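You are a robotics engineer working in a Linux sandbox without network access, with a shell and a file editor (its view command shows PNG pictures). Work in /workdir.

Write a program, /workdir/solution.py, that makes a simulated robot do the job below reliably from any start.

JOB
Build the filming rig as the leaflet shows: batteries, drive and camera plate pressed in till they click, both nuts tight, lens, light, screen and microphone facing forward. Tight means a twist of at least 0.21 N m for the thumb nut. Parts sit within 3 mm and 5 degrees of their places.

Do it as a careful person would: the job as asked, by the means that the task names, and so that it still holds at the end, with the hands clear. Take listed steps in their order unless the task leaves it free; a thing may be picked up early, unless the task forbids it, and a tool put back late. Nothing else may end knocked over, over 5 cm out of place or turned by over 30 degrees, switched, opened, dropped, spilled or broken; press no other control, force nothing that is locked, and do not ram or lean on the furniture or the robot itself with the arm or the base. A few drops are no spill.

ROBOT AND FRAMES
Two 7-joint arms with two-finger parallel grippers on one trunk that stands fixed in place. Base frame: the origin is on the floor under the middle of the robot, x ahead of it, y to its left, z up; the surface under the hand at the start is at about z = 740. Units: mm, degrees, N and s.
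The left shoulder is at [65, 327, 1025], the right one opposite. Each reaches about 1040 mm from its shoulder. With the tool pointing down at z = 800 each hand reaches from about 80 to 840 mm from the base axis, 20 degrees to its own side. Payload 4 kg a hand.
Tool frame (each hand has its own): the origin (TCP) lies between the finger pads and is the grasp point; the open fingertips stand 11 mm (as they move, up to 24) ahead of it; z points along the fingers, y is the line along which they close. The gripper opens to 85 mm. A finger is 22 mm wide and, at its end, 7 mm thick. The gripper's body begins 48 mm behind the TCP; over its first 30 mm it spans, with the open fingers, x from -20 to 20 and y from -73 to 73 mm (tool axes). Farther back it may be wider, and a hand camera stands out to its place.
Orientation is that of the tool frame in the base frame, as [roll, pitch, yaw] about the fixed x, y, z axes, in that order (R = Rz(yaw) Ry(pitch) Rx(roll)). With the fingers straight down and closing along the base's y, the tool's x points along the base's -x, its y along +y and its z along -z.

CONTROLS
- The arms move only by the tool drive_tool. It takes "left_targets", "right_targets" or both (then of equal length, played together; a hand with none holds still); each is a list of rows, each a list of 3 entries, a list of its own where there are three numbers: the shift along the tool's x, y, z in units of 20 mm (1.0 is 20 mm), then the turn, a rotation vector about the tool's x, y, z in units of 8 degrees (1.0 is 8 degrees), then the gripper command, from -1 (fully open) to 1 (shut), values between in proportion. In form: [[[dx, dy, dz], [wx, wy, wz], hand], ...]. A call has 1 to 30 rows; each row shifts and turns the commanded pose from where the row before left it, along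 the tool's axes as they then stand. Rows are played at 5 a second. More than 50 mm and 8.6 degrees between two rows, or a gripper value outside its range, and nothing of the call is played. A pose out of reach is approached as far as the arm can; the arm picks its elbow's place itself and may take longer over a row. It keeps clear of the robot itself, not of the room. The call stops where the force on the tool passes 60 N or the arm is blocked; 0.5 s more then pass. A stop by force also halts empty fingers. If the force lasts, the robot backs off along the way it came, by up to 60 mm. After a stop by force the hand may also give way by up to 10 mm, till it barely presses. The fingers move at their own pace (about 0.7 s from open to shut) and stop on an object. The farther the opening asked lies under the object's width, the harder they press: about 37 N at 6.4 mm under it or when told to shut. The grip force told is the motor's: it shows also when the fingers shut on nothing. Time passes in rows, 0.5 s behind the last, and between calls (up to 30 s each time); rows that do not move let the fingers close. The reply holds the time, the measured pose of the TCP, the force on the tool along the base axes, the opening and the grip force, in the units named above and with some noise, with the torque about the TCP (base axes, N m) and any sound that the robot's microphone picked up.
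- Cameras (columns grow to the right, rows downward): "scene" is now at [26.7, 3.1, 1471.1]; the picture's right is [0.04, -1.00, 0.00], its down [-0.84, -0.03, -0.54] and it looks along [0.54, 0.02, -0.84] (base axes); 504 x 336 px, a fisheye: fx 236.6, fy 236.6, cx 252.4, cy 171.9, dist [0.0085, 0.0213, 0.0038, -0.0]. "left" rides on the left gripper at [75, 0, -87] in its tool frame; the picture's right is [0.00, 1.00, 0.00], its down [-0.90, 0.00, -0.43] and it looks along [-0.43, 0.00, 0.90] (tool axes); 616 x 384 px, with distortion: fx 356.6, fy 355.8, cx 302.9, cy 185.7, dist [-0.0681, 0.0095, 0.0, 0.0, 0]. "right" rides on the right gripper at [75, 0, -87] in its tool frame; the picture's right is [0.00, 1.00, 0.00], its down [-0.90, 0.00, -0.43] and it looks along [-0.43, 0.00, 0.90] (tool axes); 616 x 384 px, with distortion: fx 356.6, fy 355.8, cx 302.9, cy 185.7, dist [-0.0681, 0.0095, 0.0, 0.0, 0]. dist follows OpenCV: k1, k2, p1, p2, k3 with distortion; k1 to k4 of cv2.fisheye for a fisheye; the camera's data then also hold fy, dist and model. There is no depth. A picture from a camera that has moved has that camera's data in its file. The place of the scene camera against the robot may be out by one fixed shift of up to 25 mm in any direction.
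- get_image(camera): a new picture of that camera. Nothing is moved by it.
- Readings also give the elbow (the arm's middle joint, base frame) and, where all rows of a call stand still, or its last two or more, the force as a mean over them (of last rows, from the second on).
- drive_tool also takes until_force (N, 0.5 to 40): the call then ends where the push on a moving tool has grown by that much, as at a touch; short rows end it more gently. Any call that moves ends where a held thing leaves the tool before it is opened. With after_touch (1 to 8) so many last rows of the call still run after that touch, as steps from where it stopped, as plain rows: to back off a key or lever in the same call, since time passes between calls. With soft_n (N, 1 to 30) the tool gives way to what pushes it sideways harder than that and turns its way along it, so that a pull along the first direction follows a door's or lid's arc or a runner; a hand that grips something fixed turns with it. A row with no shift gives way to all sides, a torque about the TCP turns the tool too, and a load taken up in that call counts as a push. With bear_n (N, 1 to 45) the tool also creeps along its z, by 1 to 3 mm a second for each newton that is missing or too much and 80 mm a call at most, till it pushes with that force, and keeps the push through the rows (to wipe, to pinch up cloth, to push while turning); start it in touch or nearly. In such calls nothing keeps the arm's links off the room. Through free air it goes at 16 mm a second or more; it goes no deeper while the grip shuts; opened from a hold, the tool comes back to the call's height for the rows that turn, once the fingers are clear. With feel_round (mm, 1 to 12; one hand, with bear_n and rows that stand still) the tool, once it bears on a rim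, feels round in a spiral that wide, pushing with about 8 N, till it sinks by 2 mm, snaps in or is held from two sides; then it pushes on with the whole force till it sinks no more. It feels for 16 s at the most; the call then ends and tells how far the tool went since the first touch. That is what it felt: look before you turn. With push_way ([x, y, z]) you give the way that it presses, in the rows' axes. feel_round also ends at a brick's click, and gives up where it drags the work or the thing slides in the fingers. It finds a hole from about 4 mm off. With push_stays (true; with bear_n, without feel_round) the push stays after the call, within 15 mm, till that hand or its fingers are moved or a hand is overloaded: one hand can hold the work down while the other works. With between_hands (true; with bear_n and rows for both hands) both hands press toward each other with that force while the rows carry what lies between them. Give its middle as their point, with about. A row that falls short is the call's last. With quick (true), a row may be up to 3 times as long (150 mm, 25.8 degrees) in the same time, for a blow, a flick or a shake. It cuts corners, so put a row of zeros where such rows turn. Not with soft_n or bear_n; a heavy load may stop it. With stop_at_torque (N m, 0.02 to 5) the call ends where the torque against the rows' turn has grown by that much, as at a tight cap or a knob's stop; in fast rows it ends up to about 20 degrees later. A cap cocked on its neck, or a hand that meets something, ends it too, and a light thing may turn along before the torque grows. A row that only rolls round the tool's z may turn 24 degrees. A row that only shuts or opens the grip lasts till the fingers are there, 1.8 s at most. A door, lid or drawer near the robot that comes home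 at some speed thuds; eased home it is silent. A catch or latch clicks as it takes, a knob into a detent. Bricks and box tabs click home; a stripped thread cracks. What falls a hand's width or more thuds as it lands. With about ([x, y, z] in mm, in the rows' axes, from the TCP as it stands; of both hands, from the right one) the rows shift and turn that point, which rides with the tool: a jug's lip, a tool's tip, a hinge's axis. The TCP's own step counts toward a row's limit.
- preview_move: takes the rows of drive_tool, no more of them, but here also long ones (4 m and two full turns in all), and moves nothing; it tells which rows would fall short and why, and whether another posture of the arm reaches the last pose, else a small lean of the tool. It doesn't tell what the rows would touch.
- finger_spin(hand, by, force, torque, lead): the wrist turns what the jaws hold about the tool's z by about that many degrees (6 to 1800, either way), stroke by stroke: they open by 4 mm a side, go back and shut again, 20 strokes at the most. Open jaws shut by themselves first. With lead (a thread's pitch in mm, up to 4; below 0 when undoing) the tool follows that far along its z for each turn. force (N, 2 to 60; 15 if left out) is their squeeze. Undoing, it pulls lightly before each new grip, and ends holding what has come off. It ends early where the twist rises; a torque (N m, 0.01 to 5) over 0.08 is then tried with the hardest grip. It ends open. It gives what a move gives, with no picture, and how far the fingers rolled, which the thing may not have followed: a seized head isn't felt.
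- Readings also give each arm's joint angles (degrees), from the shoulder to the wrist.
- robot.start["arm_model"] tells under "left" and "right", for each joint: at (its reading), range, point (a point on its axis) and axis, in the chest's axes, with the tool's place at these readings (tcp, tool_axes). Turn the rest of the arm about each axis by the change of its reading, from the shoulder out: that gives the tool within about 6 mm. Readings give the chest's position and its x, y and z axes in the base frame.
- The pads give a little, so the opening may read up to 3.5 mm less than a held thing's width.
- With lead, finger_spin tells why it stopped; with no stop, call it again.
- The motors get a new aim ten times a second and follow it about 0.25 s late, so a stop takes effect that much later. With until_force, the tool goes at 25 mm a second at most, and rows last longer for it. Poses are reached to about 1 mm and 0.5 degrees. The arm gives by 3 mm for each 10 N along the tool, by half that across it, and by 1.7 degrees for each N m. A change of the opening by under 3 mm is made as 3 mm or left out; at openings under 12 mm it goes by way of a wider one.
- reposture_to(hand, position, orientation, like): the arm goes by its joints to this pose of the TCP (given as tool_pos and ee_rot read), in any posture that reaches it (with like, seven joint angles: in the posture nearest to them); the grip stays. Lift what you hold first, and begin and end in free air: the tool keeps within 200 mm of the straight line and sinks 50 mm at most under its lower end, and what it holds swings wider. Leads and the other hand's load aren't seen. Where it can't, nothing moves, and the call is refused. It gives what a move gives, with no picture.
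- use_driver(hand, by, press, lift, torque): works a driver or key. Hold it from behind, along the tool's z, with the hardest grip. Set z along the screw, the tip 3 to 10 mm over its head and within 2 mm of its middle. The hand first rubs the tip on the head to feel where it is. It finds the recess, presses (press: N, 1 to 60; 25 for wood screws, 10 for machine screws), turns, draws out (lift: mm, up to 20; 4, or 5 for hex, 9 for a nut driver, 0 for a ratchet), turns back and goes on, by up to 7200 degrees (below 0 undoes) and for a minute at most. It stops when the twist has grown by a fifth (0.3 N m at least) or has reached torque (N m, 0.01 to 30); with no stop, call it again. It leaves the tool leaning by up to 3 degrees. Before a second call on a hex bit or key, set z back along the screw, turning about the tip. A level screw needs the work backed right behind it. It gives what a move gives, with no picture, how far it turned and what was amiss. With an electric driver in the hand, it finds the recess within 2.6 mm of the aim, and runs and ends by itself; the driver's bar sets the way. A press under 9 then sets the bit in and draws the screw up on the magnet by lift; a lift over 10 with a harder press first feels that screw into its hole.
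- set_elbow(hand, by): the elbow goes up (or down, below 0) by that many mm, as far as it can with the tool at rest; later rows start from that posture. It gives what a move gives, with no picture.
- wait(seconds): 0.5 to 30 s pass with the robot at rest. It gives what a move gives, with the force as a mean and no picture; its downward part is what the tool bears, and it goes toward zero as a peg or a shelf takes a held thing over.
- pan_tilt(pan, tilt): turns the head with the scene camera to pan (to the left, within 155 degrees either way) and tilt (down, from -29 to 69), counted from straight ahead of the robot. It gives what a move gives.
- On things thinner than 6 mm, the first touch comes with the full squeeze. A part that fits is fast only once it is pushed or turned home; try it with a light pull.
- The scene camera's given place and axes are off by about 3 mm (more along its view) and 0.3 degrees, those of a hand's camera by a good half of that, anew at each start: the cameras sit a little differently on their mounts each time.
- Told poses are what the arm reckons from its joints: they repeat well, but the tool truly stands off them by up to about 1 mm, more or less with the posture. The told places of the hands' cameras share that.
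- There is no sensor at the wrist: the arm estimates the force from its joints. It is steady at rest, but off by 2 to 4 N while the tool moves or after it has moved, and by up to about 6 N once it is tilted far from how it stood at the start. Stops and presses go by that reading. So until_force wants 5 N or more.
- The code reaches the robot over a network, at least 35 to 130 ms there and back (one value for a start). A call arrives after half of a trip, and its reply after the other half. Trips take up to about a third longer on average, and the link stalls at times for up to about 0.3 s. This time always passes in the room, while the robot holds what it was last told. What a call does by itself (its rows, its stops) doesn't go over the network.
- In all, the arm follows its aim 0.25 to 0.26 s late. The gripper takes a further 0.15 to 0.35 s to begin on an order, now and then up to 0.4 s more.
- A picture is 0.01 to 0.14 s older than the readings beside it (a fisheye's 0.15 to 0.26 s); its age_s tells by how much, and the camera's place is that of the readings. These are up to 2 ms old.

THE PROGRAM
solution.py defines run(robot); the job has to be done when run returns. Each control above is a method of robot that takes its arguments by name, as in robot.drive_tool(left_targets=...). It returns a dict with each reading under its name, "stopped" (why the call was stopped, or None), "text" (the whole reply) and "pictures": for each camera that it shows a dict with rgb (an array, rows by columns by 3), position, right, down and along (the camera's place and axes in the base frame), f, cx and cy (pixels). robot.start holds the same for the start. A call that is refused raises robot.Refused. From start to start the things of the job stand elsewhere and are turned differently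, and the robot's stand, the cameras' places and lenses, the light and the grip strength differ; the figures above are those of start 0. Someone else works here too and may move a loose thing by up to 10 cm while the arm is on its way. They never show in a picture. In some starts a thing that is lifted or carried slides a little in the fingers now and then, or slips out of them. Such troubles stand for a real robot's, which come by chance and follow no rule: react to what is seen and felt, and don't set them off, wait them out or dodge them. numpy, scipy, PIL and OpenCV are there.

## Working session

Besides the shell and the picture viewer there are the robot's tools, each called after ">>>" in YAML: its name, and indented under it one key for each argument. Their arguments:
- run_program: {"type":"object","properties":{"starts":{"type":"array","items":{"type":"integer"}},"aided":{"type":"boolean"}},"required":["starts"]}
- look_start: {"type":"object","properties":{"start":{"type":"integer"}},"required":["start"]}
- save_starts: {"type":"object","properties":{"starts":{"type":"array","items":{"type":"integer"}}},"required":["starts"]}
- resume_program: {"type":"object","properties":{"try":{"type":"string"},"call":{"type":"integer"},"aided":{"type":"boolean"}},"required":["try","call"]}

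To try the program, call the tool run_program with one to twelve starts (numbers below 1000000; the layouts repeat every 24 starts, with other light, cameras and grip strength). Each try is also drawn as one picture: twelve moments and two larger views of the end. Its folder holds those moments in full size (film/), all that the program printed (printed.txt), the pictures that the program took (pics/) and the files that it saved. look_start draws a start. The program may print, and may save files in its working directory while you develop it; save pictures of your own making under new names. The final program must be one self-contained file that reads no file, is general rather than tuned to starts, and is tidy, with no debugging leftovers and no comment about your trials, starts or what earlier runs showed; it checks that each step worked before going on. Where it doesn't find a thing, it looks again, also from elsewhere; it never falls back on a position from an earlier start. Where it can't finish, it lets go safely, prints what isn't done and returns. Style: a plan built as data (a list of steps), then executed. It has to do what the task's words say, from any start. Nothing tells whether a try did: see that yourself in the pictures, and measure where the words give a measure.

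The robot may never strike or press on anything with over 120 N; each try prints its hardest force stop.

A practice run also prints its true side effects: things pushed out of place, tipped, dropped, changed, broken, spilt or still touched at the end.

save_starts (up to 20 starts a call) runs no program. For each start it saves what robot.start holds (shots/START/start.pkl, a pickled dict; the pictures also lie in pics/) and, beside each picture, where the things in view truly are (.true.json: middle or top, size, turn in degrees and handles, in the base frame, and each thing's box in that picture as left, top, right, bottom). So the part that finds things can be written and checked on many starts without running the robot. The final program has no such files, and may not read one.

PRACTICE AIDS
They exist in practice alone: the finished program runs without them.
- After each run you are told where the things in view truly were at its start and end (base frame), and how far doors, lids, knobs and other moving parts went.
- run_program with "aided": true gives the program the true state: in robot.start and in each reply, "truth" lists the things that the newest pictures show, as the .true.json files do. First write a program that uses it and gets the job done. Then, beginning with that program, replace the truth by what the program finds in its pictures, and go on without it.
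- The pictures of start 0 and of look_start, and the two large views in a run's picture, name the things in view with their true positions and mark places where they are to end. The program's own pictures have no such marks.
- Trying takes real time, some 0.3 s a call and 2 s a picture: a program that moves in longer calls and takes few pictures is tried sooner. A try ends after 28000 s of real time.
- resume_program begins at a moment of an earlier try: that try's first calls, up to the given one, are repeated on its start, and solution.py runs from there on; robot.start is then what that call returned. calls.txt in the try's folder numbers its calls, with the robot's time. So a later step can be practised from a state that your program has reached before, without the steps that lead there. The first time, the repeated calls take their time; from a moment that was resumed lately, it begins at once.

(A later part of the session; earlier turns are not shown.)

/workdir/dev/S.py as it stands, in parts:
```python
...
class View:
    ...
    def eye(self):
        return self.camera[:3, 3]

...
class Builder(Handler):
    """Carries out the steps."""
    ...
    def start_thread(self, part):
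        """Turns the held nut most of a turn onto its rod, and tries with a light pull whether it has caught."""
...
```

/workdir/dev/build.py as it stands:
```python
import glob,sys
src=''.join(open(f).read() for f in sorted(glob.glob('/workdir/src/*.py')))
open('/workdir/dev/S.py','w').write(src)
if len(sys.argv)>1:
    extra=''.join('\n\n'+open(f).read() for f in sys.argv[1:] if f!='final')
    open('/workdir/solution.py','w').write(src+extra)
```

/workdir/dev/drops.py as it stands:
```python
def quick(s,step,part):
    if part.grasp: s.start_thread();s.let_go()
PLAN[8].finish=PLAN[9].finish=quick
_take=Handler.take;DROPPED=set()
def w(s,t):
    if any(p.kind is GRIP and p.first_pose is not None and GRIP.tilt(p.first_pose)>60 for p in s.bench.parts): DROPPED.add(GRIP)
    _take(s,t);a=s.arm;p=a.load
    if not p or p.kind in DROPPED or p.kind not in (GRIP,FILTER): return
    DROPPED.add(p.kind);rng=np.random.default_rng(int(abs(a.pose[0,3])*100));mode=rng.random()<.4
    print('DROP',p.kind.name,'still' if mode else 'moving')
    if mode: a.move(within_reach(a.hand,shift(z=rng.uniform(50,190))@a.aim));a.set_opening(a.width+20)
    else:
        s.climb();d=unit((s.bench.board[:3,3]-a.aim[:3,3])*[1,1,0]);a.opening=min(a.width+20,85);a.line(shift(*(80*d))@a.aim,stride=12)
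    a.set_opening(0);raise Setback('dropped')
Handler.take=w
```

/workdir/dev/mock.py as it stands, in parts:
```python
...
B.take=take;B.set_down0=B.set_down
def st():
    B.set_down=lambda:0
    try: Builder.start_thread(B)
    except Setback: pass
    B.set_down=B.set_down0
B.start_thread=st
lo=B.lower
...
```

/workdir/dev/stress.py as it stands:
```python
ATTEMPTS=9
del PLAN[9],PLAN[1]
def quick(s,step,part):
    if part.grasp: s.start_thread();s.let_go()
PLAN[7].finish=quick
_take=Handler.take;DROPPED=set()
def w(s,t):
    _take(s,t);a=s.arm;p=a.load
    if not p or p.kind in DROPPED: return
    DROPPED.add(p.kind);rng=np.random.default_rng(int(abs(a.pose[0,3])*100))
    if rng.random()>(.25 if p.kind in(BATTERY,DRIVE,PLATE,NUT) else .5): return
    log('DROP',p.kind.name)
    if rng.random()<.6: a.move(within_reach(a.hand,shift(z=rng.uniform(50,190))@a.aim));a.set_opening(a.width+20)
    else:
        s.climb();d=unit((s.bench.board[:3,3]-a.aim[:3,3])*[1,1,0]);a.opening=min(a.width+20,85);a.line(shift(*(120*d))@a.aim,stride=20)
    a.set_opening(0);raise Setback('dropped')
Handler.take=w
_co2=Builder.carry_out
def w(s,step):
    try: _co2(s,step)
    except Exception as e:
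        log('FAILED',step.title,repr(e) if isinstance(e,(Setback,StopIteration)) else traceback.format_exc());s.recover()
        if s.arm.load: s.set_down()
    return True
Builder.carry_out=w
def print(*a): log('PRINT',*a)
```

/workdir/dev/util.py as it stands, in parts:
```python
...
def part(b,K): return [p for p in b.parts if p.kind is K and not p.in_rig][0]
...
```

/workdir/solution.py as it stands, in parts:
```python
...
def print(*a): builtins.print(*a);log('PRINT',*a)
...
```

```bash
cd /workdir/dev; sed -i 's/^def st():/def st(part):/; s/try: Builder.start_thread(B)/try: Builder.start_thread(B,part)/' mock.py; sed -i 's/s.start_thread();/s.start_thread(part);/' drops.py stress.py; python3 build.py; timeout 500 python3 -u mock.py 50 2>&1 | tail -50; sed -n 270,345p ../src/i_build.py
```

```text
   strain ['carry_out', 'survey', 'swing_to'] [  95.    9.    0.   93.   25.   81. -100.]
   strain ['carry_out', 'survey', 'swing_to'] [ 94.  35.   0.  55.  25.  92. -93.]
tighten the right thumb nut: matmul: Input operand 0 does not have enough dimensions (has 0, gufunc core with signature (n?,k),(k,m?)->(n?,m?) requires 1)
tighten the right thumb nut: matmul: Input operand 0 does not have enough dimensions (has 0, gufunc core with signature (n?,k),(k,m?)->(n?,m?) requires 1)
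   strain ['carry_out', 'survey', 'swing_to'] [-134.  -20.    0.  118.  -18.   99.  134.]
   strain ['carry_out', 'survey', 'swing_to'] [ 116.   -5.    0.  108.   22.   89. -118.]
   strain ['carry_out', 'survey', 'swing_to'] [ 105.   18.    0.   82.   24.   88. -108.]
   strain ['carry_out', 'survey', 'swing_to'] [101.  46.   0.  33.  25. 105. -95.]
   strain ['carry_out', 'survey', 'swing_to'] [ 80.  46.   0.  34.  25.  95. -77.]
   strain ['carry_out', 'survey', 'swing_to'] [ 76.  17.   0.  82.  25.  76. -82.]
tighten the right thumb nut: 
   strain ['carry_out', 'survey', 'swing_to'] [ 77.  14.   0.  86.  25.  75. -83.]
tighten the right thumb nut: 
   strain ['carry_out', 'survey', 'swing_to'] [ 87.   5.   0.  98.  26.  77. -93.]
   strain ['carry_out', 'survey', 'swing_to'] [ 88.  30.   0.  63.  25.  87. -89.]
   strain ['carry_out', 'survey', 'swing_to'] [ 88.  49.   0.  27.  26. 102. -83.]
   strain ['carry_out', 'survey', 'swing_to'] [ 77.  49.   0.  27.  25.  97. -73.]
   strain ['carry_out', 'survey', 'swing_to'] [ 73.  33.   0.  57.  24.  83. -75.]
tighten the right thumb nut: 
   strain ['carry_out', 'survey', 'swing_to'] [ 74.  16.   0.  84.  25.  74. -80.]
tighten the right thumb nut: 
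   strain ['carry_out', 'survey', 'swing_to'] [ 78.  16.   0.  84.  25.  76. -84.]
   strain ['carry_out', 'survey', 'swing_to'] [ 82.  44.   0.  37.  25.  95. -79.]
tighten the right thumb nut: 
   strain ['carry_out', 'survey', 'swing_to'] [ 78.  -8.   0. 110.  25.  74. -84.]
   strain ['carry_out', 'survey', 'swing_to'] [ 83.  16.   0.  84.  25.  78. -88.]
tighten the right thumb nut: 
/workdir/dev/S.py:1835: RuntimeWarning: invalid value encountered in matmul
  on_host = inverse(host.pose) @ shift(z=-early) @ tool @ inverse(part.grasp.tool)
numpy/linalg/_linalg.py:2431: RuntimeWarning: invalid value encountered in det
  r = _umath_linalg.det(a, signature=signature)
stand the light in its shoe: SVD did not converge
   strain ['carry_out', 'survey', 'swing_to'] [ 86. -16.   0. 116.  25.  79. -90.]
   strain ['carry_out', 'survey', 'swing_to'] [ 88.   9.   0.  92.  26.  78. -93.]
   strain ['carry_out', 'survey', 'swing_to'] [ 88.  35.   0.  54.  25.  90. -88.]
stand the light in its shoe: SVD did not converge
stand the light in its shoe: st.<locals>.<lambda>() takes 0 positional arguments but 1 was given
   strain ['carry_out', 'survey', 'swing_to'] [ 80.  -2.   0. 105.  26.  74. -87.]
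   strain ['carry_out', 'survey', 'swing_to'] [ 84.  22.   0.  76.  25.  81. -88.]
   strain ['carry_out', 'survey', 'swing_to'] [ 86.  49.   0.  27.  25. 101. -80.]
   strain ['carry_out', 'survey', 'swing_to'] [ 74.  49.   0.  27.  24.  96. -69.]
stand the light in its shoe: st.<locals>.<lambda>() takes 0 positional arguments but 1 was given
   strain ['carry_out', 'survey', 'swing_to'] [ 80. -35.   0. 124.  25.  86. -80.]
   strain ['carry_out', 'survey', 'swing_to'] [ 87.  -7.   0. 110.  26.  78. -93.]
   strain ['carry_out', 'survey', 'swing_to'] [ 88.  17.   0.  82.  25.  81. -92.]
   strain ['carry_out', 'survey', 'swing_to'] [ 74. -39.   0. 125.  24.  87. -74.]
stand the light in its shoe: st.<locals>.<lambda>() takes 0 positional arguments but 1 was given
   strain ['carry_out', 'survey', 'swing_to'] [ 74.  49.   0.  27.  24.  96. -70.]
   strain ['carry_out', 'survey', 'swing_to'] [ 77.  49.   0.  27.  25.  97. -73.]
stand the light in its shoe: st.<locals>.<lambda>() takes 0 positional arguments but 1 was given
        arm, width = self.arm, part.grasp.width
        tip = apply(part.grasp.tool, fingertip(width) * Z)
        if norm(tip[:2]) < 8 and tip[2] > step.entry + 1 and arm.aim[2, 2] < -0.9:
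            for push in PUSHES:
                if arm.holds(width) and not self.clicked:
                    arm.bear_down(**push)

    def click_in(self, step, part):
        """Pushes the part home as it is held, or else by pressing on its top."""
        if part.grasp:
            self.push_home(step, part)
            self.let_go()
            if self.inspect(step, part) < 2.5 and self.clicked:
                return
        height = self.press_top(step, part, CLICK_FORCE)
        if part.kind is DRIVE and height < 1.5 and not self.clicked:
            part.pose = part.pose @ DRIVE.turned(180 * Y)
            raise Setback('the drive went down without a click and has to be turned over')
        if height > 3 or not self.clicked:
            raise Setback(f'the {part.kind.name} has not clicked')

    def start_thread(self, part):
        """Turns the held nut most of a turn onto its rod, and tries with a light pull whether it has caught."""
        arm = self.arm
        touch, axis = arm.pose, (arm.pose @ inverse(part.grasp.tool))[:3, 3]
        roll = np.clip(spare_roll(arm.hand, arm.reading('joint angles')), 60, FIRST_STROKE)
        stroke = np.array([0, 0, -1, 0, 0, -roll])
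        arm.aim = touch
        arm.line(*(shift(z=-2) @ nudge(share * stroke, axis) @ touch for share in (0, 0.5, 1)), stop_at_torque=0.5)
        turned = placed([*arm.pose[:2, 3], touch[2, 3]], arm.pose)
        arm.line(shift(z=3) @ turned, stride=2)
        if arm.pose[2, 3] > touch[2, 3] + 1.2:
            self.set_down()
            part.pose = part.last_pose @ NUT.turned(180 * Y)
            raise Setback('the nut has not caught its thread and has to be turned over')
        arm.move(shift(z=-1) @ turned)

    def screw_down(self, step, part):
        """Runs a nut down till the twist rises, and once more to be sure that it turns no further."""
        pinch = part.kind.pinches[0]
        lift = 3.5 + fingertip(pinch.width)
        travel = NUT_TRAVEL if part.grasp else self.height_over_seat(step, part.pose)
        if part.grasp:
            self.start_thread(part)
        else:
            part.pose = self.seat(step) @ shift(z=travel)
            tool = self.reach_over(part, [Grasp(shift(z=lift) @ pointing_down(0), pinch.width)], pinch.width + 12)
            self.arm.move(tool, stride=3, until_force=TOUCH)
        arm, was_tight = self.arm, False
        part.grasp = arm.load = None
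        for degrees in (360, 900, 900, 720, 720, 720, 720):
            rolled, tight = arm.spin(degrees, NUT_TORQUE, NUT_PITCH)
            travel = max(travel - NUT_PITCH * rolled / 360, 0)
            score, part.pose = scored([self.look()], part.kind.shape, self.seat(step) @ shift(z=travel),
                                      self.bench.bodies(part), freedom=SETTLED, tolerances=FINE)
            if score < PLAUSIBLE:
                raise Setback('the nut is not on its rod')
            if tight and was_tight:
                break
            was_tight = tight
            spot = [*part.pose[:2, 3], self.seat(step)[2, 3] + travel + lift]
            arm.settle(placed(spot, pointing_down(heading(arm.pose[:, 0]))))
        else:
            raise Setback('the nut does not get tight')
        if self.inspect(step, part) > 2.5:
            raise Setback('the nut binds before it is down')

    def stand_clear(self):
        """Sets down what is still held and parks both arms."""
        for hand in (self.arm.hand, *SIDES):
            try:
                arm = self.use(hand)
                self.recover()
                if arm.load:
                    self.set_down()
                self.park()
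```

```bash
cd /workdir/dev; grep -n "last_pose" ../src/*.py; grep -n "def set_down" -A32 ../src/h_handle.py
```

```text
../src/c_parts.py:159:    last_pose: np.ndarray = None
../src/e_find.py:198:            part.last_pose = part.pose
../src/e_find.py:207:                last = self.board if part.last_pose is None else part.last_pose
../src/h_handle.py:204:            part.last_pose = arm.pose @ inverse(part.grasp.tool)
../src/h_handle.py:205:            part.pose = part.last_pose if arm.holds(part.grasp.width) else None
../src/i_build.py:303:            part.pose = part.last_pose @ NUT.turned(180 * Y)
209:    def set_down(self, target=None):
210-        """Sets the load down at a target or on a free spot, letting go a little early if the fingers need it."""
211-        arm, part = self.arm, self.arm.load
212-        planner, heights = Planner(self.bench, part), (0, 1.5, 5, 12)
213-        target = target or planner.stopover()
214-        target = Target([shift(z=height) @ pose for height in heights for pose in target.poses],
215-                        [cost + 20 * height for height in heights for cost in target.costs])
216-        for _ in range(4):
217-            tool = planner.reach(arm.hand, target, part.grasp).tool
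218-            tool = planner.any_spot(arm.hand) if tool is None else tool
219-            self.fly_over(tool)
220-            if self.load_is_steady(self.look()):
221-                self.come_down(shift(z=target.rise) @ tool)
222-                arm.line(shift(z=-6) @ tool, stride=3, until_force=TOUCH - 1)
223-                self.let_go()
224-                return
225-        raise Setback(f'the {part.kind.name} keeps sliding in the fingers')
226-
227-    def recover(self):
228-        """Frees the hand after a setback, keeping a load that it still holds."""
229-        arm = self.arm
230-        arm.line(arm.aim)
231-        if not arm.holds(arm.load.grasp.width) if arm.load else arm.opening == 0:
232-            self.let_go()
233-        self.climb()
```

```bash
cd /workdir/dev; sed -n 195,208p ../src/h_handle.py; python3 - <<'E'
s=open('mock.py').read()
s=s.replace("""    B.set_down=lambda:0
    try: Builder.start_thread(B,part)
    except Setback: pass
    B.set_down=B.set_down0
""","""    p=part.pose;part.last_pose=np.eye(4);B.set_down=lambda:0
    try: Builder.start_thread(B,part)
    except Setback: pass
    B.set_down=B.set_down0;part.pose=p
""")
open('mock.py','w').write(s)
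E
timeout 500 python3 -u mock.py 50 2>&1 | tail -30
```

```text
        arm.load = part
        if not arm.line(shift(z=20) @ arm.aim, stride=5, until_force=20):
            self.let_go()
            raise Setback(f'the {part.kind.name} did not come up in the fingers')

    def let_go(self):
        """Opens the fingers a little; a load is taken to stay where it is."""
        arm, part = self.arm, self.arm.load
        if part:
            part.last_pose = arm.pose @ inverse(part.grasp.tool)
            part.pose = part.last_pose if arm.holds(part.grasp.width) else None
            part.grasp = arm.load = None
        arm.set_opening(max(arm.width + PLACE_PLAY[0], 15))

ok
```

```bash
cd /workdir/dev; python3 build.py final; awk 'length>120' ../solution.py; wc -l ../solution.py; grep -n "open(\|pickle\|truth\|imwrite" ../solution.py; cp ../solution.py ../final_v4.txt; python3 -c "
import ast;ast.parse(open('../solution.py').read());print('parses')"
```

```text
2075 ../solution.py
parses
```

>>> run_program:
  starts: [264,265,266,267,268,269,270,271,272,273,274,275]

```text
start 264: the program ran to its end; ended at 1525 s after 718 calls; force stops 0; side effects: none; picture: runs/031_start264/film.png
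truly, at the start (base frame, mm): rig base middle [438.0, 33.0, 814.0], turned -89.0 degrees; wooden grip middle [526.0, 336.0, 798.0], turned -68.0 degrees; wooden grip middle [558.0, -233.0, 798.0], turned 106.0 degrees; video camera middle [377.0, 397.0, 784.0], turned -45.0 degrees; top bar middle [460.0, -384.0, 764.0], turned 173.0 degrees; video light middle [575.0, -162.0, 784.0], turned -173.0 degrees; warm filter middle [531.0, 425.0, 779.0], turned 1.0 degrees; sound receiver middle [582.0, 228.0, 776.0], turned 151.0 degrees; microphone cradle middle [317.0, -97.0, 770.0], turned -83.0 degrees; microphone middle [454.0, -267.0, 766.0], turned -89.0 degrees; rig battery middle [634.0, 165.0, 761.0], turned 39.0 degrees; thumb nut middle [337.0, 267.0, 755.0], turned -31.0 degrees; rig battery middle [622.0, 74.0, 761.0], turned -152.0 degrees; thumb nut middle [475.0, -308.0, 755.0], turned -86.0 degrees; video drive middle [590.0, -54.0, 778.0], turned 1.0 degrees; camera plate middle [317.0, 185.0, 758.0], turned -161.0 degrees
truly, at the end (base frame, mm): rig base middle [438.0, 34.0, 814.0], turned -89.0 degrees; wooden grip middle [416.0, 144.0, 814.0], turned 172.0 degrees; wooden grip middle [419.0, -77.0, 814.0], turned 77.0 degrees; video camera middle [399.0, 32.0, 814.0], turned -89.0 degrees; top bar middle [418.0, 34.0, 874.0], turned -89.0 degrees; video light middle [416.0, 94.0, 908.0], turned -89.0 degrees; warm filter middle [409.0, 94.0, 929.0], turned -89.0 degrees; sound receiver middle [418.0, 34.0, 900.0], turned -89.0 degrees; microphone cradle middle [418.0, -26.0, 894.0], turned -90.0 degrees; microphone middle [418.0, -26.0, 912.0], turned -90.0 degrees; rig battery middle [484.0, 49.0, 777.0], turned 91.0 degrees; thumb nut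 middle [417.0, 143.0, 879.0], turned 75.0 degrees; rig battery middle [483.0, 129.0, 777.0], turned -89.0 degrees; thumb nut middle [419.0, -77.0, 879.0], turned -40.0 degrees; video drive middle [489.0, -51.0, 794.0], turned 90.0 degrees
stand the receiver in its shoe: stopped (left hand): the held thing left the tool; the commanded pose is now the measured one
The rig is built.

start 265: the program ran to its end; ended at 1697 s after 817 calls; force stops 0; side effects: none; picture: runs/031_start265/film.png
truly, at the start (base frame, mm): rig base middle [493.0, -96.0, 814.0], turned -90.0 degrees; wooden grip middle [681.0, 39.0, 798.0], turned -113.0 degrees; wooden grip middle [656.0, -326.0, 798.0], turned 31.0 degrees; video camera middle [466.0, 370.0, 781.0], turned -146.0 degrees; top bar middle [353.0, -356.0, 756.0], turned -91.0 degrees; video light middle [602.0, -352.0, 784.0], turned 82.0 degrees; warm filter middle [593.0, 294.0, 779.0], turned 0.0 degrees; sound receiver middle [695.0, -76.0, 776.0], turned 160.0 degrees; microphone cradle middle [462.0, -341.0, 770.0], turned -54.0 degrees; microphone middle [542.0, -450.0, 761.0], turned -84.0 degrees; rig battery middle [593.0, 218.0, 761.0], turned 175.0 degrees; thumb nut middle [365.0, 96.0, 755.0], turned -16.0 degrees; rig battery middle [651.0, 140.0, 761.0], turned 94.0 degrees; thumb nut middle [453.0, -526.0, 755.0], turned 6.0 degrees; video drive middle [642.0, -186.0, 778.0], turned 0.0 degrees; camera plate middle [367.0, -4.0, 758.0], turned 116.0 degrees
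truly, at the end (base frame, mm): rig base middle [493.0, -96.0, 814.0], turned -90.0 degrees; wooden grip middle [473.0, 14.0, 814.0], turned 80.0 degrees; wooden grip middle [472.0, -206.0, 814.0], turned -59.0 degrees; video camera middle [455.0, -95.0, 814.0], turned -90.0 degrees; top bar middle [473.0, -96.0, 874.0], turned -90.0 degrees; video light middle [472.0, -36.0, 908.0], turned -90.0 degrees; warm filter middle [465.0, -36.0, 929.0], turned -90.0 degrees; sound receiver middle [473.0, -96.0, 900.0], turned -90.0 degrees; microphone cradle middle [473.0, -156.0, 894.0], turned 90.0 degrees; microphone middle [474.0, -156.0, 912.0], turned -90.0 degrees; rig battery middle [539.0, -1.0, 777.0], turned -90.0 degrees; thumb nut middle [473.0, 14.0, 879.0], turned -13.0 degrees; rig battery middle [539.0, -81.0, 777.0], turned -90.0 degrees; thumb nut middle [473.0, -206.0, 879.0], turned -151.0 degrees
tighten the left thumb nut: stopped (left hand): the held thing left the tool; the commanded pose is now the measured one
slide the filter into the light: stopped in row 5 (left hand): the held thing left the tool; the commanded pose is now the measured one
The rig is built.

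start 266: the program ran to its end; ended at 1656 s after 788 calls; force stops 0; side effects: none; picture: runs/031_start266/film.png
truly, at the start (base frame, mm): rig base middle [585.0, -140.0, 814.0], turned -90.0 degrees; wooden grip middle [631.0, 180.0, 798.0], turned 155.0 degrees; wooden grip middle [694.0, -467.0, 798.0], turned -77.0 degrees; video camera middle [508.0, 270.0, 784.0], turned -8.0 degrees; top bar middle [563.0, -586.0, 758.0], turned -16.0 degrees; video light middle [759.0, -358.0, 784.0], turned -159.0 degrees; warm filter middle [685.0, 250.0, 779.0], turned 0.0 degrees; sound receiver middle [678.0, 46.0, 776.0], turned 8.0 degrees; microphone cradle middle [530.0, -317.0, 770.0], turned -18.0 degrees; microphone middle [514.0, -434.0, 761.0], turned -52.0 degrees; rig battery middle [710.0, -12.0, 761.0], turned -7.0 degrees; thumb nut middle [448.0, 145.0, 753.0], turned -87.0 degrees; rig battery middle [760.0, -162.0, 761.0], turned 21.0 degrees; thumb nut middle [476.0, -266.0, 755.0], turned 168.0 degrees; video drive middle [735.0, -230.0, 778.0], turned 0.0 degrees; camera plate middle [608.0, 103.0, 758.0], turned -19.0 degrees
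truly, at the end (base frame, mm): rig base middle [586.0, -140.0, 814.0], turned -90.0 degrees; wooden grip middle [566.0, -30.0, 814.0], turned 32.0 degrees; wooden grip middle [565.0, -250.0, 814.0], turned -138.0 degrees; video camera middle [548.0, -139.0, 814.0], turned -90.0 degrees; top bar middle [566.0, -139.0, 874.0], turned 89.0 degrees; video light middle [566.0, -79.0, 908.0], turned -90.0 degrees; warm filter middle [558.0, -80.0, 929.0], turned -90.0 degrees; sound receiver middle [565.0, -139.0, 900.0], turned -91.0 degrees; microphone cradle middle [565.0, -199.0, 894.0], turned 89.0 degrees; microphone middle [564.0, -199.0, 912.0], turned -91.0 degrees; rig battery middle [632.0, -125.0, 777.0], turned 90.0 degrees; thumb nut middle [566.0, -30.0, 879.0], turned 35.0 degrees; rig battery middle [632.0, -45.0, 777.0], turned 90.0 degrees; thumb nut middle [565.0, -250.0, 879.0], turned -61.0 degrees; video drive middle [635.0, -225.0, 794.0], turned -90.0 degrees
press in the left battery: stopped in row 4 (right hand): the held thing left the tool; the commanded pose is now the measured one
stand the cradle in its shoe: the cradle is not where it was
The rig is built.

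start 267: the program ran to its end; ended at 1412 s after 661 calls; force stops 0; side effects: none; picture: runs/031_start267/film.png
truly, at the start (base frame, mm): rig base middle [585.0, -140.0, 814.0], turned -90.0 degrees; wooden grip middle [699.0, 176.0, 798.0], turned -144.0 degrees; wooden grip middle [736.0, -404.0, 798.0], turned -147.0 degrees; video camera middle [575.0, 174.0, 784.0], turned 171.0 degrees; top bar middle [625.0, -525.0, 766.0], turned 0.0 degrees; video light middle [790.0, -420.0, 784.0], turned -85.0 degrees; warm filter middle [685.0, 250.0, 779.0], turned 0.0 degrees; sound receiver middle [722.0, -1.0, 776.0], turned 45.0 degrees; microphone cradle middle [481.0, -449.0, 770.0], turned 142.0 degrees; microphone middle [596.0, -440.0, 766.0], turned -90.0 degrees; rig battery middle [781.0, -148.0, 761.0], turned -151.0 degrees; thumb nut middle [518.0, 279.0, 755.0], turned -150.0 degrees; rig battery middle [778.0, -276.0, 761.0], turned -161.0 degrees; thumb nut middle [466.0, -359.0, 755.0], turned 41.0 degrees; video drive middle [735.0, -230.0, 778.0], turned 0.0 degrees; camera plate middle [473.0, 63.0, 758.0], turned 98.0 degrees
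truly, at the end (base frame, mm): rig base middle [586.0, -140.0, 814.0], turned -90.0 degrees; wooden grip middle [566.0, -30.0, 814.0], turned -38.0 degrees; wooden grip middle [566.0, -250.0, 814.0], turned -103.0 degrees; video camera middle [548.0, -139.0, 814.0], turned -90.0 degrees; top bar middle [565.0, -141.0, 874.0], turned -90.0 degrees; video light middle [564.0, -80.0, 908.0], turned -90.0 degrees; warm filter middle [557.0, -81.0, 929.0], turned -90.0 degrees; sound receiver middle [565.0, -141.0, 900.0], turned -90.0 degrees; microphone cradle middle [565.0, -200.0, 894.0], turned -90.0 degrees; microphone middle [566.0, -200.0, 912.0], turned -90.0 degrees; rig battery middle [632.0, -45.0, 777.0], turned -90.0 degrees; thumb nut middle [566.0, -30.0, 879.0], turned -121.0 degrees; rig battery middle [632.0, -125.0, 777.0], turned -90.0 degrees; thumb nut middle [565.0, -250.0, 879.0], turned 114.0 degrees; video drive middle [635.0, -225.0, 794.0], turned -90.0 degrees
The rig is built.

start 268: the program ran to its end; ended at 1476 s after 669 calls; force stops 0; side effects: none; picture: runs/031_start268/film.png
truly, at the start (base frame, mm): rig base middle [535.0, -90.0, 814.0], turned -90.0 degrees; wooden grip middle [735.0, 210.0, 798.0], turned -94.0 degrees; wooden grip middle [718.0, -319.0, 798.0], turned 85.0 degrees; video camera middle [498.0, 250.0, 784.0], turned 6.0 degrees; top bar middle [508.0, -518.0, 762.0], turned -167.0 degrees; video light middle [705.0, -386.0, 784.0], turned -43.0 degrees; warm filter middle [635.0, 300.0, 779.0], turned 0.0 degrees; sound receiver middle [726.0, 73.0, 776.0], turned 84.0 degrees; microphone cradle middle [674.0, -246.0, 770.0], turned 136.0 degrees; microphone middle [458.0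, -333.0, 761.0], turned 145.0 degrees; rig battery middle [671.0, 67.0, 761.0], turned -108.0 degrees; thumb nut middle [397.0, -47.0, 752.0], turned -39.0 degrees; rig battery middle [730.0, -132.0, 761.0], turned 163.0 degrees; thumb nut middle [422.0, -208.0, 755.0], turned 52.0 degrees; video drive middle [685.0, -180.0, 778.0], turned 0.0 degrees; camera plate middle [540.0, 145.0, 758.0], turned -131.0 degrees
truly, at the end (base frame, mm): rig base middle [538.0, -90.0, 814.0], turned -89.0 degrees; wooden grip middle [517.0, 19.0, 814.0], turned 104.0 degrees; wooden grip middle [520.0, -200.0, 814.0], turned 177.0 degrees; video camera middle [500.0, -91.0, 814.0], turned -89.0 degrees; top bar middle [518.0, -90.0, 874.0], turned 91.0 degrees; video light middle [516.0, -29.0, 908.0], turned -89.0 degrees; warm filter middle [509.0, -29.0, 929.0], turned -89.0 degrees; sound receiver middle [517.0, -90.0, 900.0], turned -89.0 degrees; microphone middle [519.0, -150.0, 912.0], turned -89.0 degrees; thumb nut middle [516.0, 19.0, 879.0], turned 82.0 degrees; rig battery middle [584.0, -75.0, 777.0], turned 91.0 degrees; thumb nut middle [519.0, -201.0, 879.0], turned -172.0 degrees; video drive middle [589.0, -175.0, 794.0], turned -90.0 degrees
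The rig is built.

start 269: the program ran to its end; ended at 1483 s after 662 calls; force stops 0; side effects: none; picture: runs/031_start269/film.png
truly, at the start (base frame, mm): rig base middle [522.0, -39.0, 814.0], turned -97.0 degrees; wooden grip middle [767.0, 135.0, 798.0], turned -103.0 degrees; wooden grip middle [784.0, -263.0, 798.0], turned 100.0 degrees; video camera middle [578.0, 279.0, 784.0], turned 84.0 degrees; top bar middle [661.0, -540.0, 757.0], turned 6.0 degrees; video light middle [737.0, -410.0, 784.0], turned 23.0 degrees; warm filter middle [685.0, 300.0, 779.0], turned 0.0 degrees; sound receiver middle [700.0, 121.0, 776.0], turned 120.0 degrees; microphone cradle middle [568.0, -459.0, 770.0], turned 163.0 degrees; microphone middle [477.0, -270.0, 761.0], turned 43.0 degrees; rig battery middle [779.0, -36.0, 761.0], turned 34.0 degrees; thumb nut middle [497.0, 301.0, 755.0], turned 140.0 degrees; rig battery middle [764.0, -118.0, 761.0], turned 78.0 degrees; thumb nut middle [641.0, -319.0, 755.0], turned 165.0 degrees; video drive middle [735.0, -180.0, 778.0], turned 0.0 degrees; camera plate middle [476.0, 166.0, 758.0], turned -19.0 degrees
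truly, at the end (base frame, mm): rig base middle [522.0, -39.0, 814.0], turned -97.0 degrees; wooden grip middle [516.0, 73.0, 814.0], turned 144.0 degrees; wooden grip middle [489.0, -145.0, 814.0], turned -116.0 degrees; video camera middle [485.0, -33.0, 814.0], turned -97.0 degrees; top bar middle [503.0, -36.0, 874.0], turned 83.0 degrees; video light middle [509.0, 24.0, 908.0], turned -97.0 degrees; warm filter middle [502.0, 25.0, 929.0], turned -97.0 degrees; sound receiver middle [503.0, -35.0, 900.0], turned -97.0 degrees; microphone cradle middle [495.0, -95.0, 894.0], turned -97.0 degrees; microphone middle [496.0, -95.0, 912.0], turned -97.0 degrees; rig battery middle [570.0, -30.0, 777.0], turned 83.0 degrees; thumb nut middle [516.0, 73.0, 879.0], turned 178.0 degrees; rig battery middle [580.0, 50.0, 777.0], turned 83.0 degrees; thumb nut middle [488.0, -145.0, 879.0], turned -97.0 degrees
The rig is built.

start 270: the program ran to its end; ended at 1621 s after 727 calls; force stops 0; side effects: none; picture: runs/031_start270/film.png
truly, at the start (base frame, mm): rig base middle [435.0, -40.0, 814.0], turned -90.0 degrees; wooden grip middle [630.0, 249.0, 798.0], turned -45.0 degrees; wooden grip middle [573.0, -235.0, 798.0], turned -160.0 degrees; video camera middle [354.0, 373.0, 784.0], turned 162.0 degrees; top bar middle [478.0, -459.0, 764.0], turned 0.0 degrees; video light middle [601.0, -287.0, 784.0], turned -178.0 degrees; warm filter middle [535.0, 350.0, 779.0], turned 0.0 degrees; sound receiver middle [491.0, 265.0, 776.0], turned -5.0 degrees; microphone cradle middle [468.0, -224.0, 770.0], turned 30.0 degrees; microphone middle [445.0, -340.0, 766.0], turned -90.0 degrees; rig battery middle [591.0, 140.0,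 761.0], turned 67.0 degrees; thumb nut middle [300.0, 165.0, 753.0], turned 60.0 degrees; rig battery middle [599.0, -43.0, 761.0], turned 75.0 degrees; thumb nut middle [298.0, -231.0, 753.0], turned -180.0 degrees; video drive middle [585.0, -130.0, 778.0], turned 0.0 degrees; camera plate middle [456.0, 142.0, 758.0], turned 65.0 degrees
truly, at the end (base frame, mm): rig base middle [435.0, -40.0, 814.0], turned -90.0 degrees; wooden grip middle [415.0, 70.0, 814.0], turned 89.0 degrees; wooden grip middle [415.0, -150.0, 814.0], turned -145.0 degrees; video camera middle [398.0, -39.0, 814.0], turned -90.0 degrees; top bar middle [415.0, -39.0, 874.0], turned 90.0 degrees; video light middle [414.0, 20.0, 908.0], turned -90.0 degrees; warm filter middle [407.0, 20.0, 929.0], turned -90.0 degrees; sound receiver middle [416.0, -40.0, 900.0], turned -90.0 degrees; microphone cradle middle [415.0, -99.0, 894.0], turned 90.0 degrees; microphone middle [416.0, -98.0, 912.0], turned -90.0 degrees; rig battery middle [481.0, 55.0, 777.0], turned 90.0 degrees; thumb nut middle [415.0, 70.0, 879.0], turned 92.0 degrees; rig battery middle [481.0, -25.0, 777.0], turned 90.0 degrees; thumb nut middle [415.0, -150.0, 879.0], turned -34.0 degrees; video drive middle [485.0, -125.0, 794.0], turned 90.0 degrees
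The rig is built.

start 271: the program ran to its end; ended at 1936 s after 926 calls; force stops 0; side effects: none; picture: runs/031_start271/film.png
truly, at the start (base frame, mm): rig base middle [435.0, 10.0, 814.0], turned -90.0 degrees; wooden grip middle [553.0, 316.0, 798.0], turned 140.0 degrees; wooden grip middle [583.0, -163.0, 798.0], turned -120.0 degrees; video camera middle [398.0, 433.0, 784.0], turned -33.0 degrees; top bar middle [454.0, -427.0, 760.0], turned 13.0 degrees; video light middle [684.0, -308.0, 753.0], turned -109.0 degrees; warm filter middle [535.0, 400.0, 779.0], turned 0.0 degrees; sound receiver middle [465.0, 303.0, 776.0], turned -59.0 degrees; microphone cradle middle [380.0, -195.0, 770.0], turned 93.0 degrees; microphone middle [411.0, -245.0, 761.0], turned -93.0 degrees; rig battery middle [555.0, 158.0, 761.0], turned -172.0 degrees; thumb nut middle [328.0, 180.0, 755.0], turned 87.0 degrees; rig battery middle [597.0, -34.0, 761.0], turned 172.0 degrees; thumb nut middle [407.0, -320.0, 755.0], turned -170.0 degrees; video drive middle [585.0, -80.0, 778.0], turned 0.0 degrees; camera plate middle [307.0, 117.0, 758.0], turned 164.0 degrees
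truly, at the end (base frame, mm): rig base middle [435.0, 10.0, 814.0], turned -90.0 degrees; wooden grip middle [415.0, 120.0, 814.0], turned 156.0 degrees; wooden grip middle [415.0, -100.0, 814.0], turned 119.0 degrees; video camera middle [397.0, 9.0, 814.0], turned -90.0 degrees; top bar middle [415.0, 11.0, 874.0], turned 90.0 degrees; video light middle [414.0, 71.0, 908.0], turned -90.0 degrees; warm filter middle [407.0, 71.0, 929.0], turned -90.0 degrees; sound receiver middle [415.0, 10.0, 900.0], turned -90.0 degrees; microphone cradle middle [414.0, -49.0, 894.0], turned -90.0 degrees; microphone middle [414.0, -49.0, 912.0], turned -90.0 degrees; rig battery middle [481.0, 105.0, 777.0], turned -90.0 degrees; thumb nut middle [415.0, 120.0, 879.0], turned 144.0 degrees; rig battery middle [481.0, 25.0, 777.0], turned 91.0 degrees; thumb nut middle [415.0, -100.0, 879.0], turned -102.0 degrees; video drive middle [485.0, -75.0, 794.0], turned -90.0 degrees
stand the light in its shoe: stopped in row 5 (left hand): the held thing left the tool; the commanded pose is now the measured one
stand the cradle in its shoe: the cradle is not where it was
stand the cradle in its shoe: the cradle lay where it could not be gripped
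The rig is built.

start 272: the program ran to its end; ended at 1648 s after 790 calls; force stops 0; side effects: none; picture: runs/031_start272/film.png
truly, at the start (base frame, mm): rig base middle [535.0, -37.0, 814.0], turned -91.0 degrees; wooden grip middle [644.0, 293.0, 798.0], turned -55.0 degrees; wooden grip middle [623.0, -405.0, 798.0], turned 179.0 degrees; video camera middle [495.0, 399.0, 784.0], turned -163.0 degrees; top bar middle [608.0, -452.0, 766.0], turned -176.0 degrees; video light middle [664.0, -257.0, 784.0], turned 117.0 degrees; warm filter middle [639.0, 352.0, 779.0], turned -1.0 degrees; sound receiver middle [708.0, -83.0, 776.0], turned -54.0 degrees; microphone cradle middle [574.0, -280.0, 770.0], turned -58.0 degrees; microphone middle [542.0, -337.0, 766.0], turned -91.0 degrees; rig battery middle [578.0, 177.0, 761.0], turned -57.0 degrees; thumb nut middle [410.0, 260.0, 755.0], turned -117.0 degrees; rig battery middle [650.0, -186.0, 761.0], turned 173.0 degrees; thumb nut middle [395.0, -185.0, 752.0], turned -12.0 degrees; video drive middle [684.0, -128.0, 778.0], turned -1.0 degrees; camera plate middle [507.0, 146.0, 758.0], turned -2.0 degrees
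truly, at the end (base frame, mm): rig base middle [535.0, -37.0, 814.0], turned -91.0 degrees; wooden grip middle [517.0, 73.0, 814.0], turned -175.0 degrees; wooden grip middle [514.0, -147.0, 814.0], turned -76.0 degrees; video camera middle [497.0, -36.0, 814.0], turned -91.0 degrees; top bar middle [515.0, -36.0, 874.0], turned -91.0 degrees; video light middle [515.0, 25.0, 908.0], turned -91.0 degrees; warm filter middle [508.0, 25.0, 929.0], turned 89.0 degrees; sound receiver middle [516.0, -35.0, 900.0], turned -91.0 degrees; microphone cradle middle [514.0, -96.0, 894.0], turned 89.0 degrees; microphone middle [515.0, -97.0, 912.0], turned -91.0 degrees; rig battery middle [582.0, 58.0, 777.0], turned 89.0 degrees; thumb nut middle [516.0, 74.0, 879.0], turned -29.0 degrees; rig battery middle [581.0, -22.0, 777.0], turned 89.0 degrees; thumb nut middle [514.0, -146.0, 879.0], turned 45.0 degrees
slide the filter into the light: stopped in row 7 (left hand): the held thing left the tool; the commanded pose is now the measured one
slide the filter into the light: stopped (left hand): the held thing left the tool; the commanded pose is now the measured one
The rig is built.

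start 273: the program ran to its end; ended at 1580 s after 751 calls; force stops 0; side effects: none; picture: runs/031_start273/film.png
truly, at the start (base frame, mm): rig base middle [541.0, -98.0, 814.0], turned 79.0 degrees; wooden grip middle [783.0, 118.0, 798.0], turned -72.0 degrees; wooden grip middle [791.0, -306.0, 798.0], turned 16.0 degrees; video camera middle [531.0, 336.0, 784.0], turned 53.0 degrees; top bar middle [571.0, -455.0, 766.0], turned 10.0 degrees; video light middle [694.0, -299.0, 784.0], turned -114.0 degrees; warm filter middle [685.0, 300.0, 779.0], turned 0.0 degrees; sound receiver middle [732.0, -59.0, 776.0], turned -18.0 degrees; microphone cradle middle [563.0, -344.0, 770.0], turned 93.0 degrees; microphone middle [596.0, -390.0, 766.0], turned -90.0 degrees; rig battery middle [729.0, 132.0, 761.0], turned 95.0 degrees; thumb nut middle [445.0, 164.0, 752.0], turned -56.0 degrees; rig battery middle [642.0, 244.0, 761.0], turned -64.0 degrees; thumb nut middle [465.0, -332.0, 755.0], turned -107.0 degrees; video drive middle [735.0, -180.0, 778.0], turned 0.0 degrees; camera plate middle [608.0, 122.0, 758.0], turned -84.0 degrees
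truly, at the end (base frame, mm): rig base middle [541.0, -98.0, 814.0], turned 78.0 degrees; wooden grip middle [583.0, 6.0, 814.0], turned -114.0 degrees; wooden grip middle [539.0, -210.0, 814.0], turned 138.0 degrees; video camera middle [579.0, -105.0, 814.0], turned 78.0 degrees; top bar middle [561.0, -102.0, 874.0], turned 78.0 degrees; video light middle [550.0, -161.0, 908.0], turned 78.0 degrees; warm filter middle [556.0, -163.0, 929.0], turned -102.0 degrees; sound receiver middle [561.0, -102.0, 900.0], turned 78.0 degrees; microphone cradle middle [574.0, -43.0, 894.0], turned -102.0 degrees; microphone middle [574.0, -42.0, 912.0], turned 78.0 degrees; rig battery middle [493.0, -103.0, 777.0], turned 79.0 degrees; thumb nut middle [583.0, 6.0, 879.0], turned 60.0 degrees; rig battery middle [477.0, -182.0, 777.0], turned 78.0 degrees; thumb nut middle [539.0, -210.0, 879.0], turned -5.0 degrees; video drive middle [509.0, -5.0, 794.0], turned 79.0 degrees
slide the right grip on: stopped (left hand): the held thing left the tool; the commanded pose is now the measured one
The rig is built.

start 274: the program ran to its end; ended at 1806 s after 838 calls; force stops 0; side effects: none; picture: runs/031_start274/film.png
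truly, at the start (base frame, mm): rig base middle [384.0, -52.0, 814.0], turned -89.0 degrees; wooden grip middle [571.0, 34.0, 798.0], turned -155.0 degrees; wooden grip middle [663.0, -241.0, 757.0], turned 87.0 degrees; video camera middle [296.0, 354.0, 784.0], turned 136.0 degrees; top bar middle [411.0, -478.0, 762.0], turned -31.0 degrees; video light middle [494.0, -249.0, 784.0], turned -113.0 degrees; warm filter middle [479.0, 340.0, 779.0], turned 1.0 degrees; sound receiver middle [483.0, -27.0, 776.0], turned -78.0 degrees; microphone cradle middle [356.0, -302.0, 770.0], turned 102.0 degrees; microphone middle [398.0, -351.0, 766.0], turned -89.0 degrees; rig battery middle [572.0, 157.0, 761.0], turned 13.0 degrees; thumb nut middle [370.0, 252.0, 755.0], turned 90.0 degrees; rig battery middle [559.0, -88.0, 761.0], turned -161.0 degrees; thumb nut middle [404.0, -248.0, 755.0], turned -19.0 degrees; video drive middle [535.0, -140.0, 778.0], turned 1.0 degrees; camera plate middle [286.0, 209.0, 758.0], turned -4.0 degrees
truly, at the end (base frame, mm): rig base middle [384.0, -52.0, 814.0], turned -89.0 degrees; wooden grip middle [363.0, 58.0, 814.0], turned -1.0 degrees; wooden grip middle [364.0, -161.0, 814.0], turned -75.0 degrees; video camera middle [345.0, -52.0, 814.0], turned -89.0 degrees; top bar middle [363.0, -51.0, 874.0], turned 90.0 degrees; video light middle [362.0, 9.0, 908.0], turned -90.0 degrees; warm filter middle [355.0, 10.0, 929.0], turned -90.0 degrees; sound receiver middle [364.0, -51.0, 900.0], turned -90.0 degrees; microphone cradle middle [364.0, -111.0, 894.0], turned -90.0 degrees; microphone middle [365.0, -111.0, 912.0], turned -90.0 degrees; rig battery middle [429.0, 44.0, 777.0], turned 91.0 degrees; thumb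 nut middle [362.0, 58.0, 879.0], turned 134.0 degrees; rig battery middle [429.0, -36.0, 777.0], turned 91.0 degrees; thumb nut middle [365.0, -162.0, 879.0], turned 84.0 degrees; video drive middle [434.0, -136.0, 794.0], turned 90.0 degrees
press in the left battery: stopped in row 9 (left hand): the held thing left the tool; the commanded pose is now the measured one
stand the receiver in its shoe: stopped in row 8 (right hand): the held thing left the tool; the commanded pose is now the measured one
The rig is built.

start 275: the program ran to its end; ended at 1654 s after 765 calls; force stops 0; side effects: none; picture: runs/031_start275/film.png
truly, at the start (base frame, mm): rig base middle [502.0, -158.0, 814.0], turned 87.0 degrees; wooden grip middle [590.0, 145.0, 798.0], turned 71.0 degrees; wooden grip middle [677.0, -512.0, 798.0], turned -26.0 degrees; video camera middle [452.0, 228.0, 784.0], turned -94.0 degrees; top bar middle [448.0, -558.0, 765.0], turned -139.0 degrees; video light middle [647.0, -382.0, 784.0], turned -138.0 degrees; warm filter middle [588.0, 245.0, 779.0], turned -1.0 degrees; sound receiver middle [541.0, 199.0, 776.0], turned 15.0 degrees; microphone cradle middle [358.0, -280.0, 770.0], turned -151.0 degrees; microphone middle [487.0, -410.0, 761.0], turned 106.0 degrees; rig battery middle [675.0, 39.0, 761.0], turned -105.0 degrees; thumb nut middle [366.0, 30.0, 755.0], turned -127.0 degrees; rig battery middle [653.0, -38.0, 761.0], turned -50.0 degrees; thumb nut middle [358.0, -134.0, 755.0], turned 89.0 degrees; video drive middle [631.0, -235.0, 778.0], turned -1.0 degrees; camera plate middle [489.0, 104.0, 758.0], turned 137.0 degrees
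truly, at the end (base frame, mm): rig base middle [502.0, -158.0, 814.0], turned 87.0 degrees; wooden grip middle [528.0, -50.0, 814.0], turned 112.0 degrees; wooden grip middle [517.0, -269.0, 814.0], turned 105.0 degrees; video camera middle [540.0, -160.0, 814.0], turned 87.0 degrees; top bar middle [522.0, -159.0, 874.0], turned -93.0 degrees; video light middle [520.0, -219.0, 908.0], turned 87.0 degrees; warm filter middle [527.0, -219.0, 929.0], turned 87.0 degrees; sound receiver middle [522.0, -159.0, 900.0], turned 87.0 degrees; microphone cradle middle [525.0, -99.0, 894.0], turned -93.0 degrees; microphone middle [525.0, -99.0, 912.0], turned 87.0 degrees; rig battery middle [456.0, -170.0, 777.0], turned -93.0 degrees; thumb nut middle [528.0, -49.0, 879.0], turned -42.0 degrees; rig battery middle [451.0, -250.0, 777.0], turned -93.0 degrees; thumb nut middle [517.0, -269.0, 879.0], turned 173.0 degrees; video drive middle [457.0, -70.0, 794.0], turned 87.0 degrees
press in the left battery: the fingers met something beside the battery
lay the microphone in its cradle: the fingers met something beside the microphone
The rig is built.
```

```bash
cd /workdir; ls runs/031_start272 runs/031_start272/film | head -40; cmp solution.py final_v4.txt && echo same
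```

```text
runs/031_start272:
calls.txt
film
film.png
pics
printed.txt
solution.py

runs/031_start272/film:
00_0s.png
01_46s.png
02_98s.png
03_176s.png
04_251s.png
05_349s.png
06_483s.png
07_668s.png
08_1020s.png
09_1207s.png
10_1413s.png
11_1648s.png
same
```

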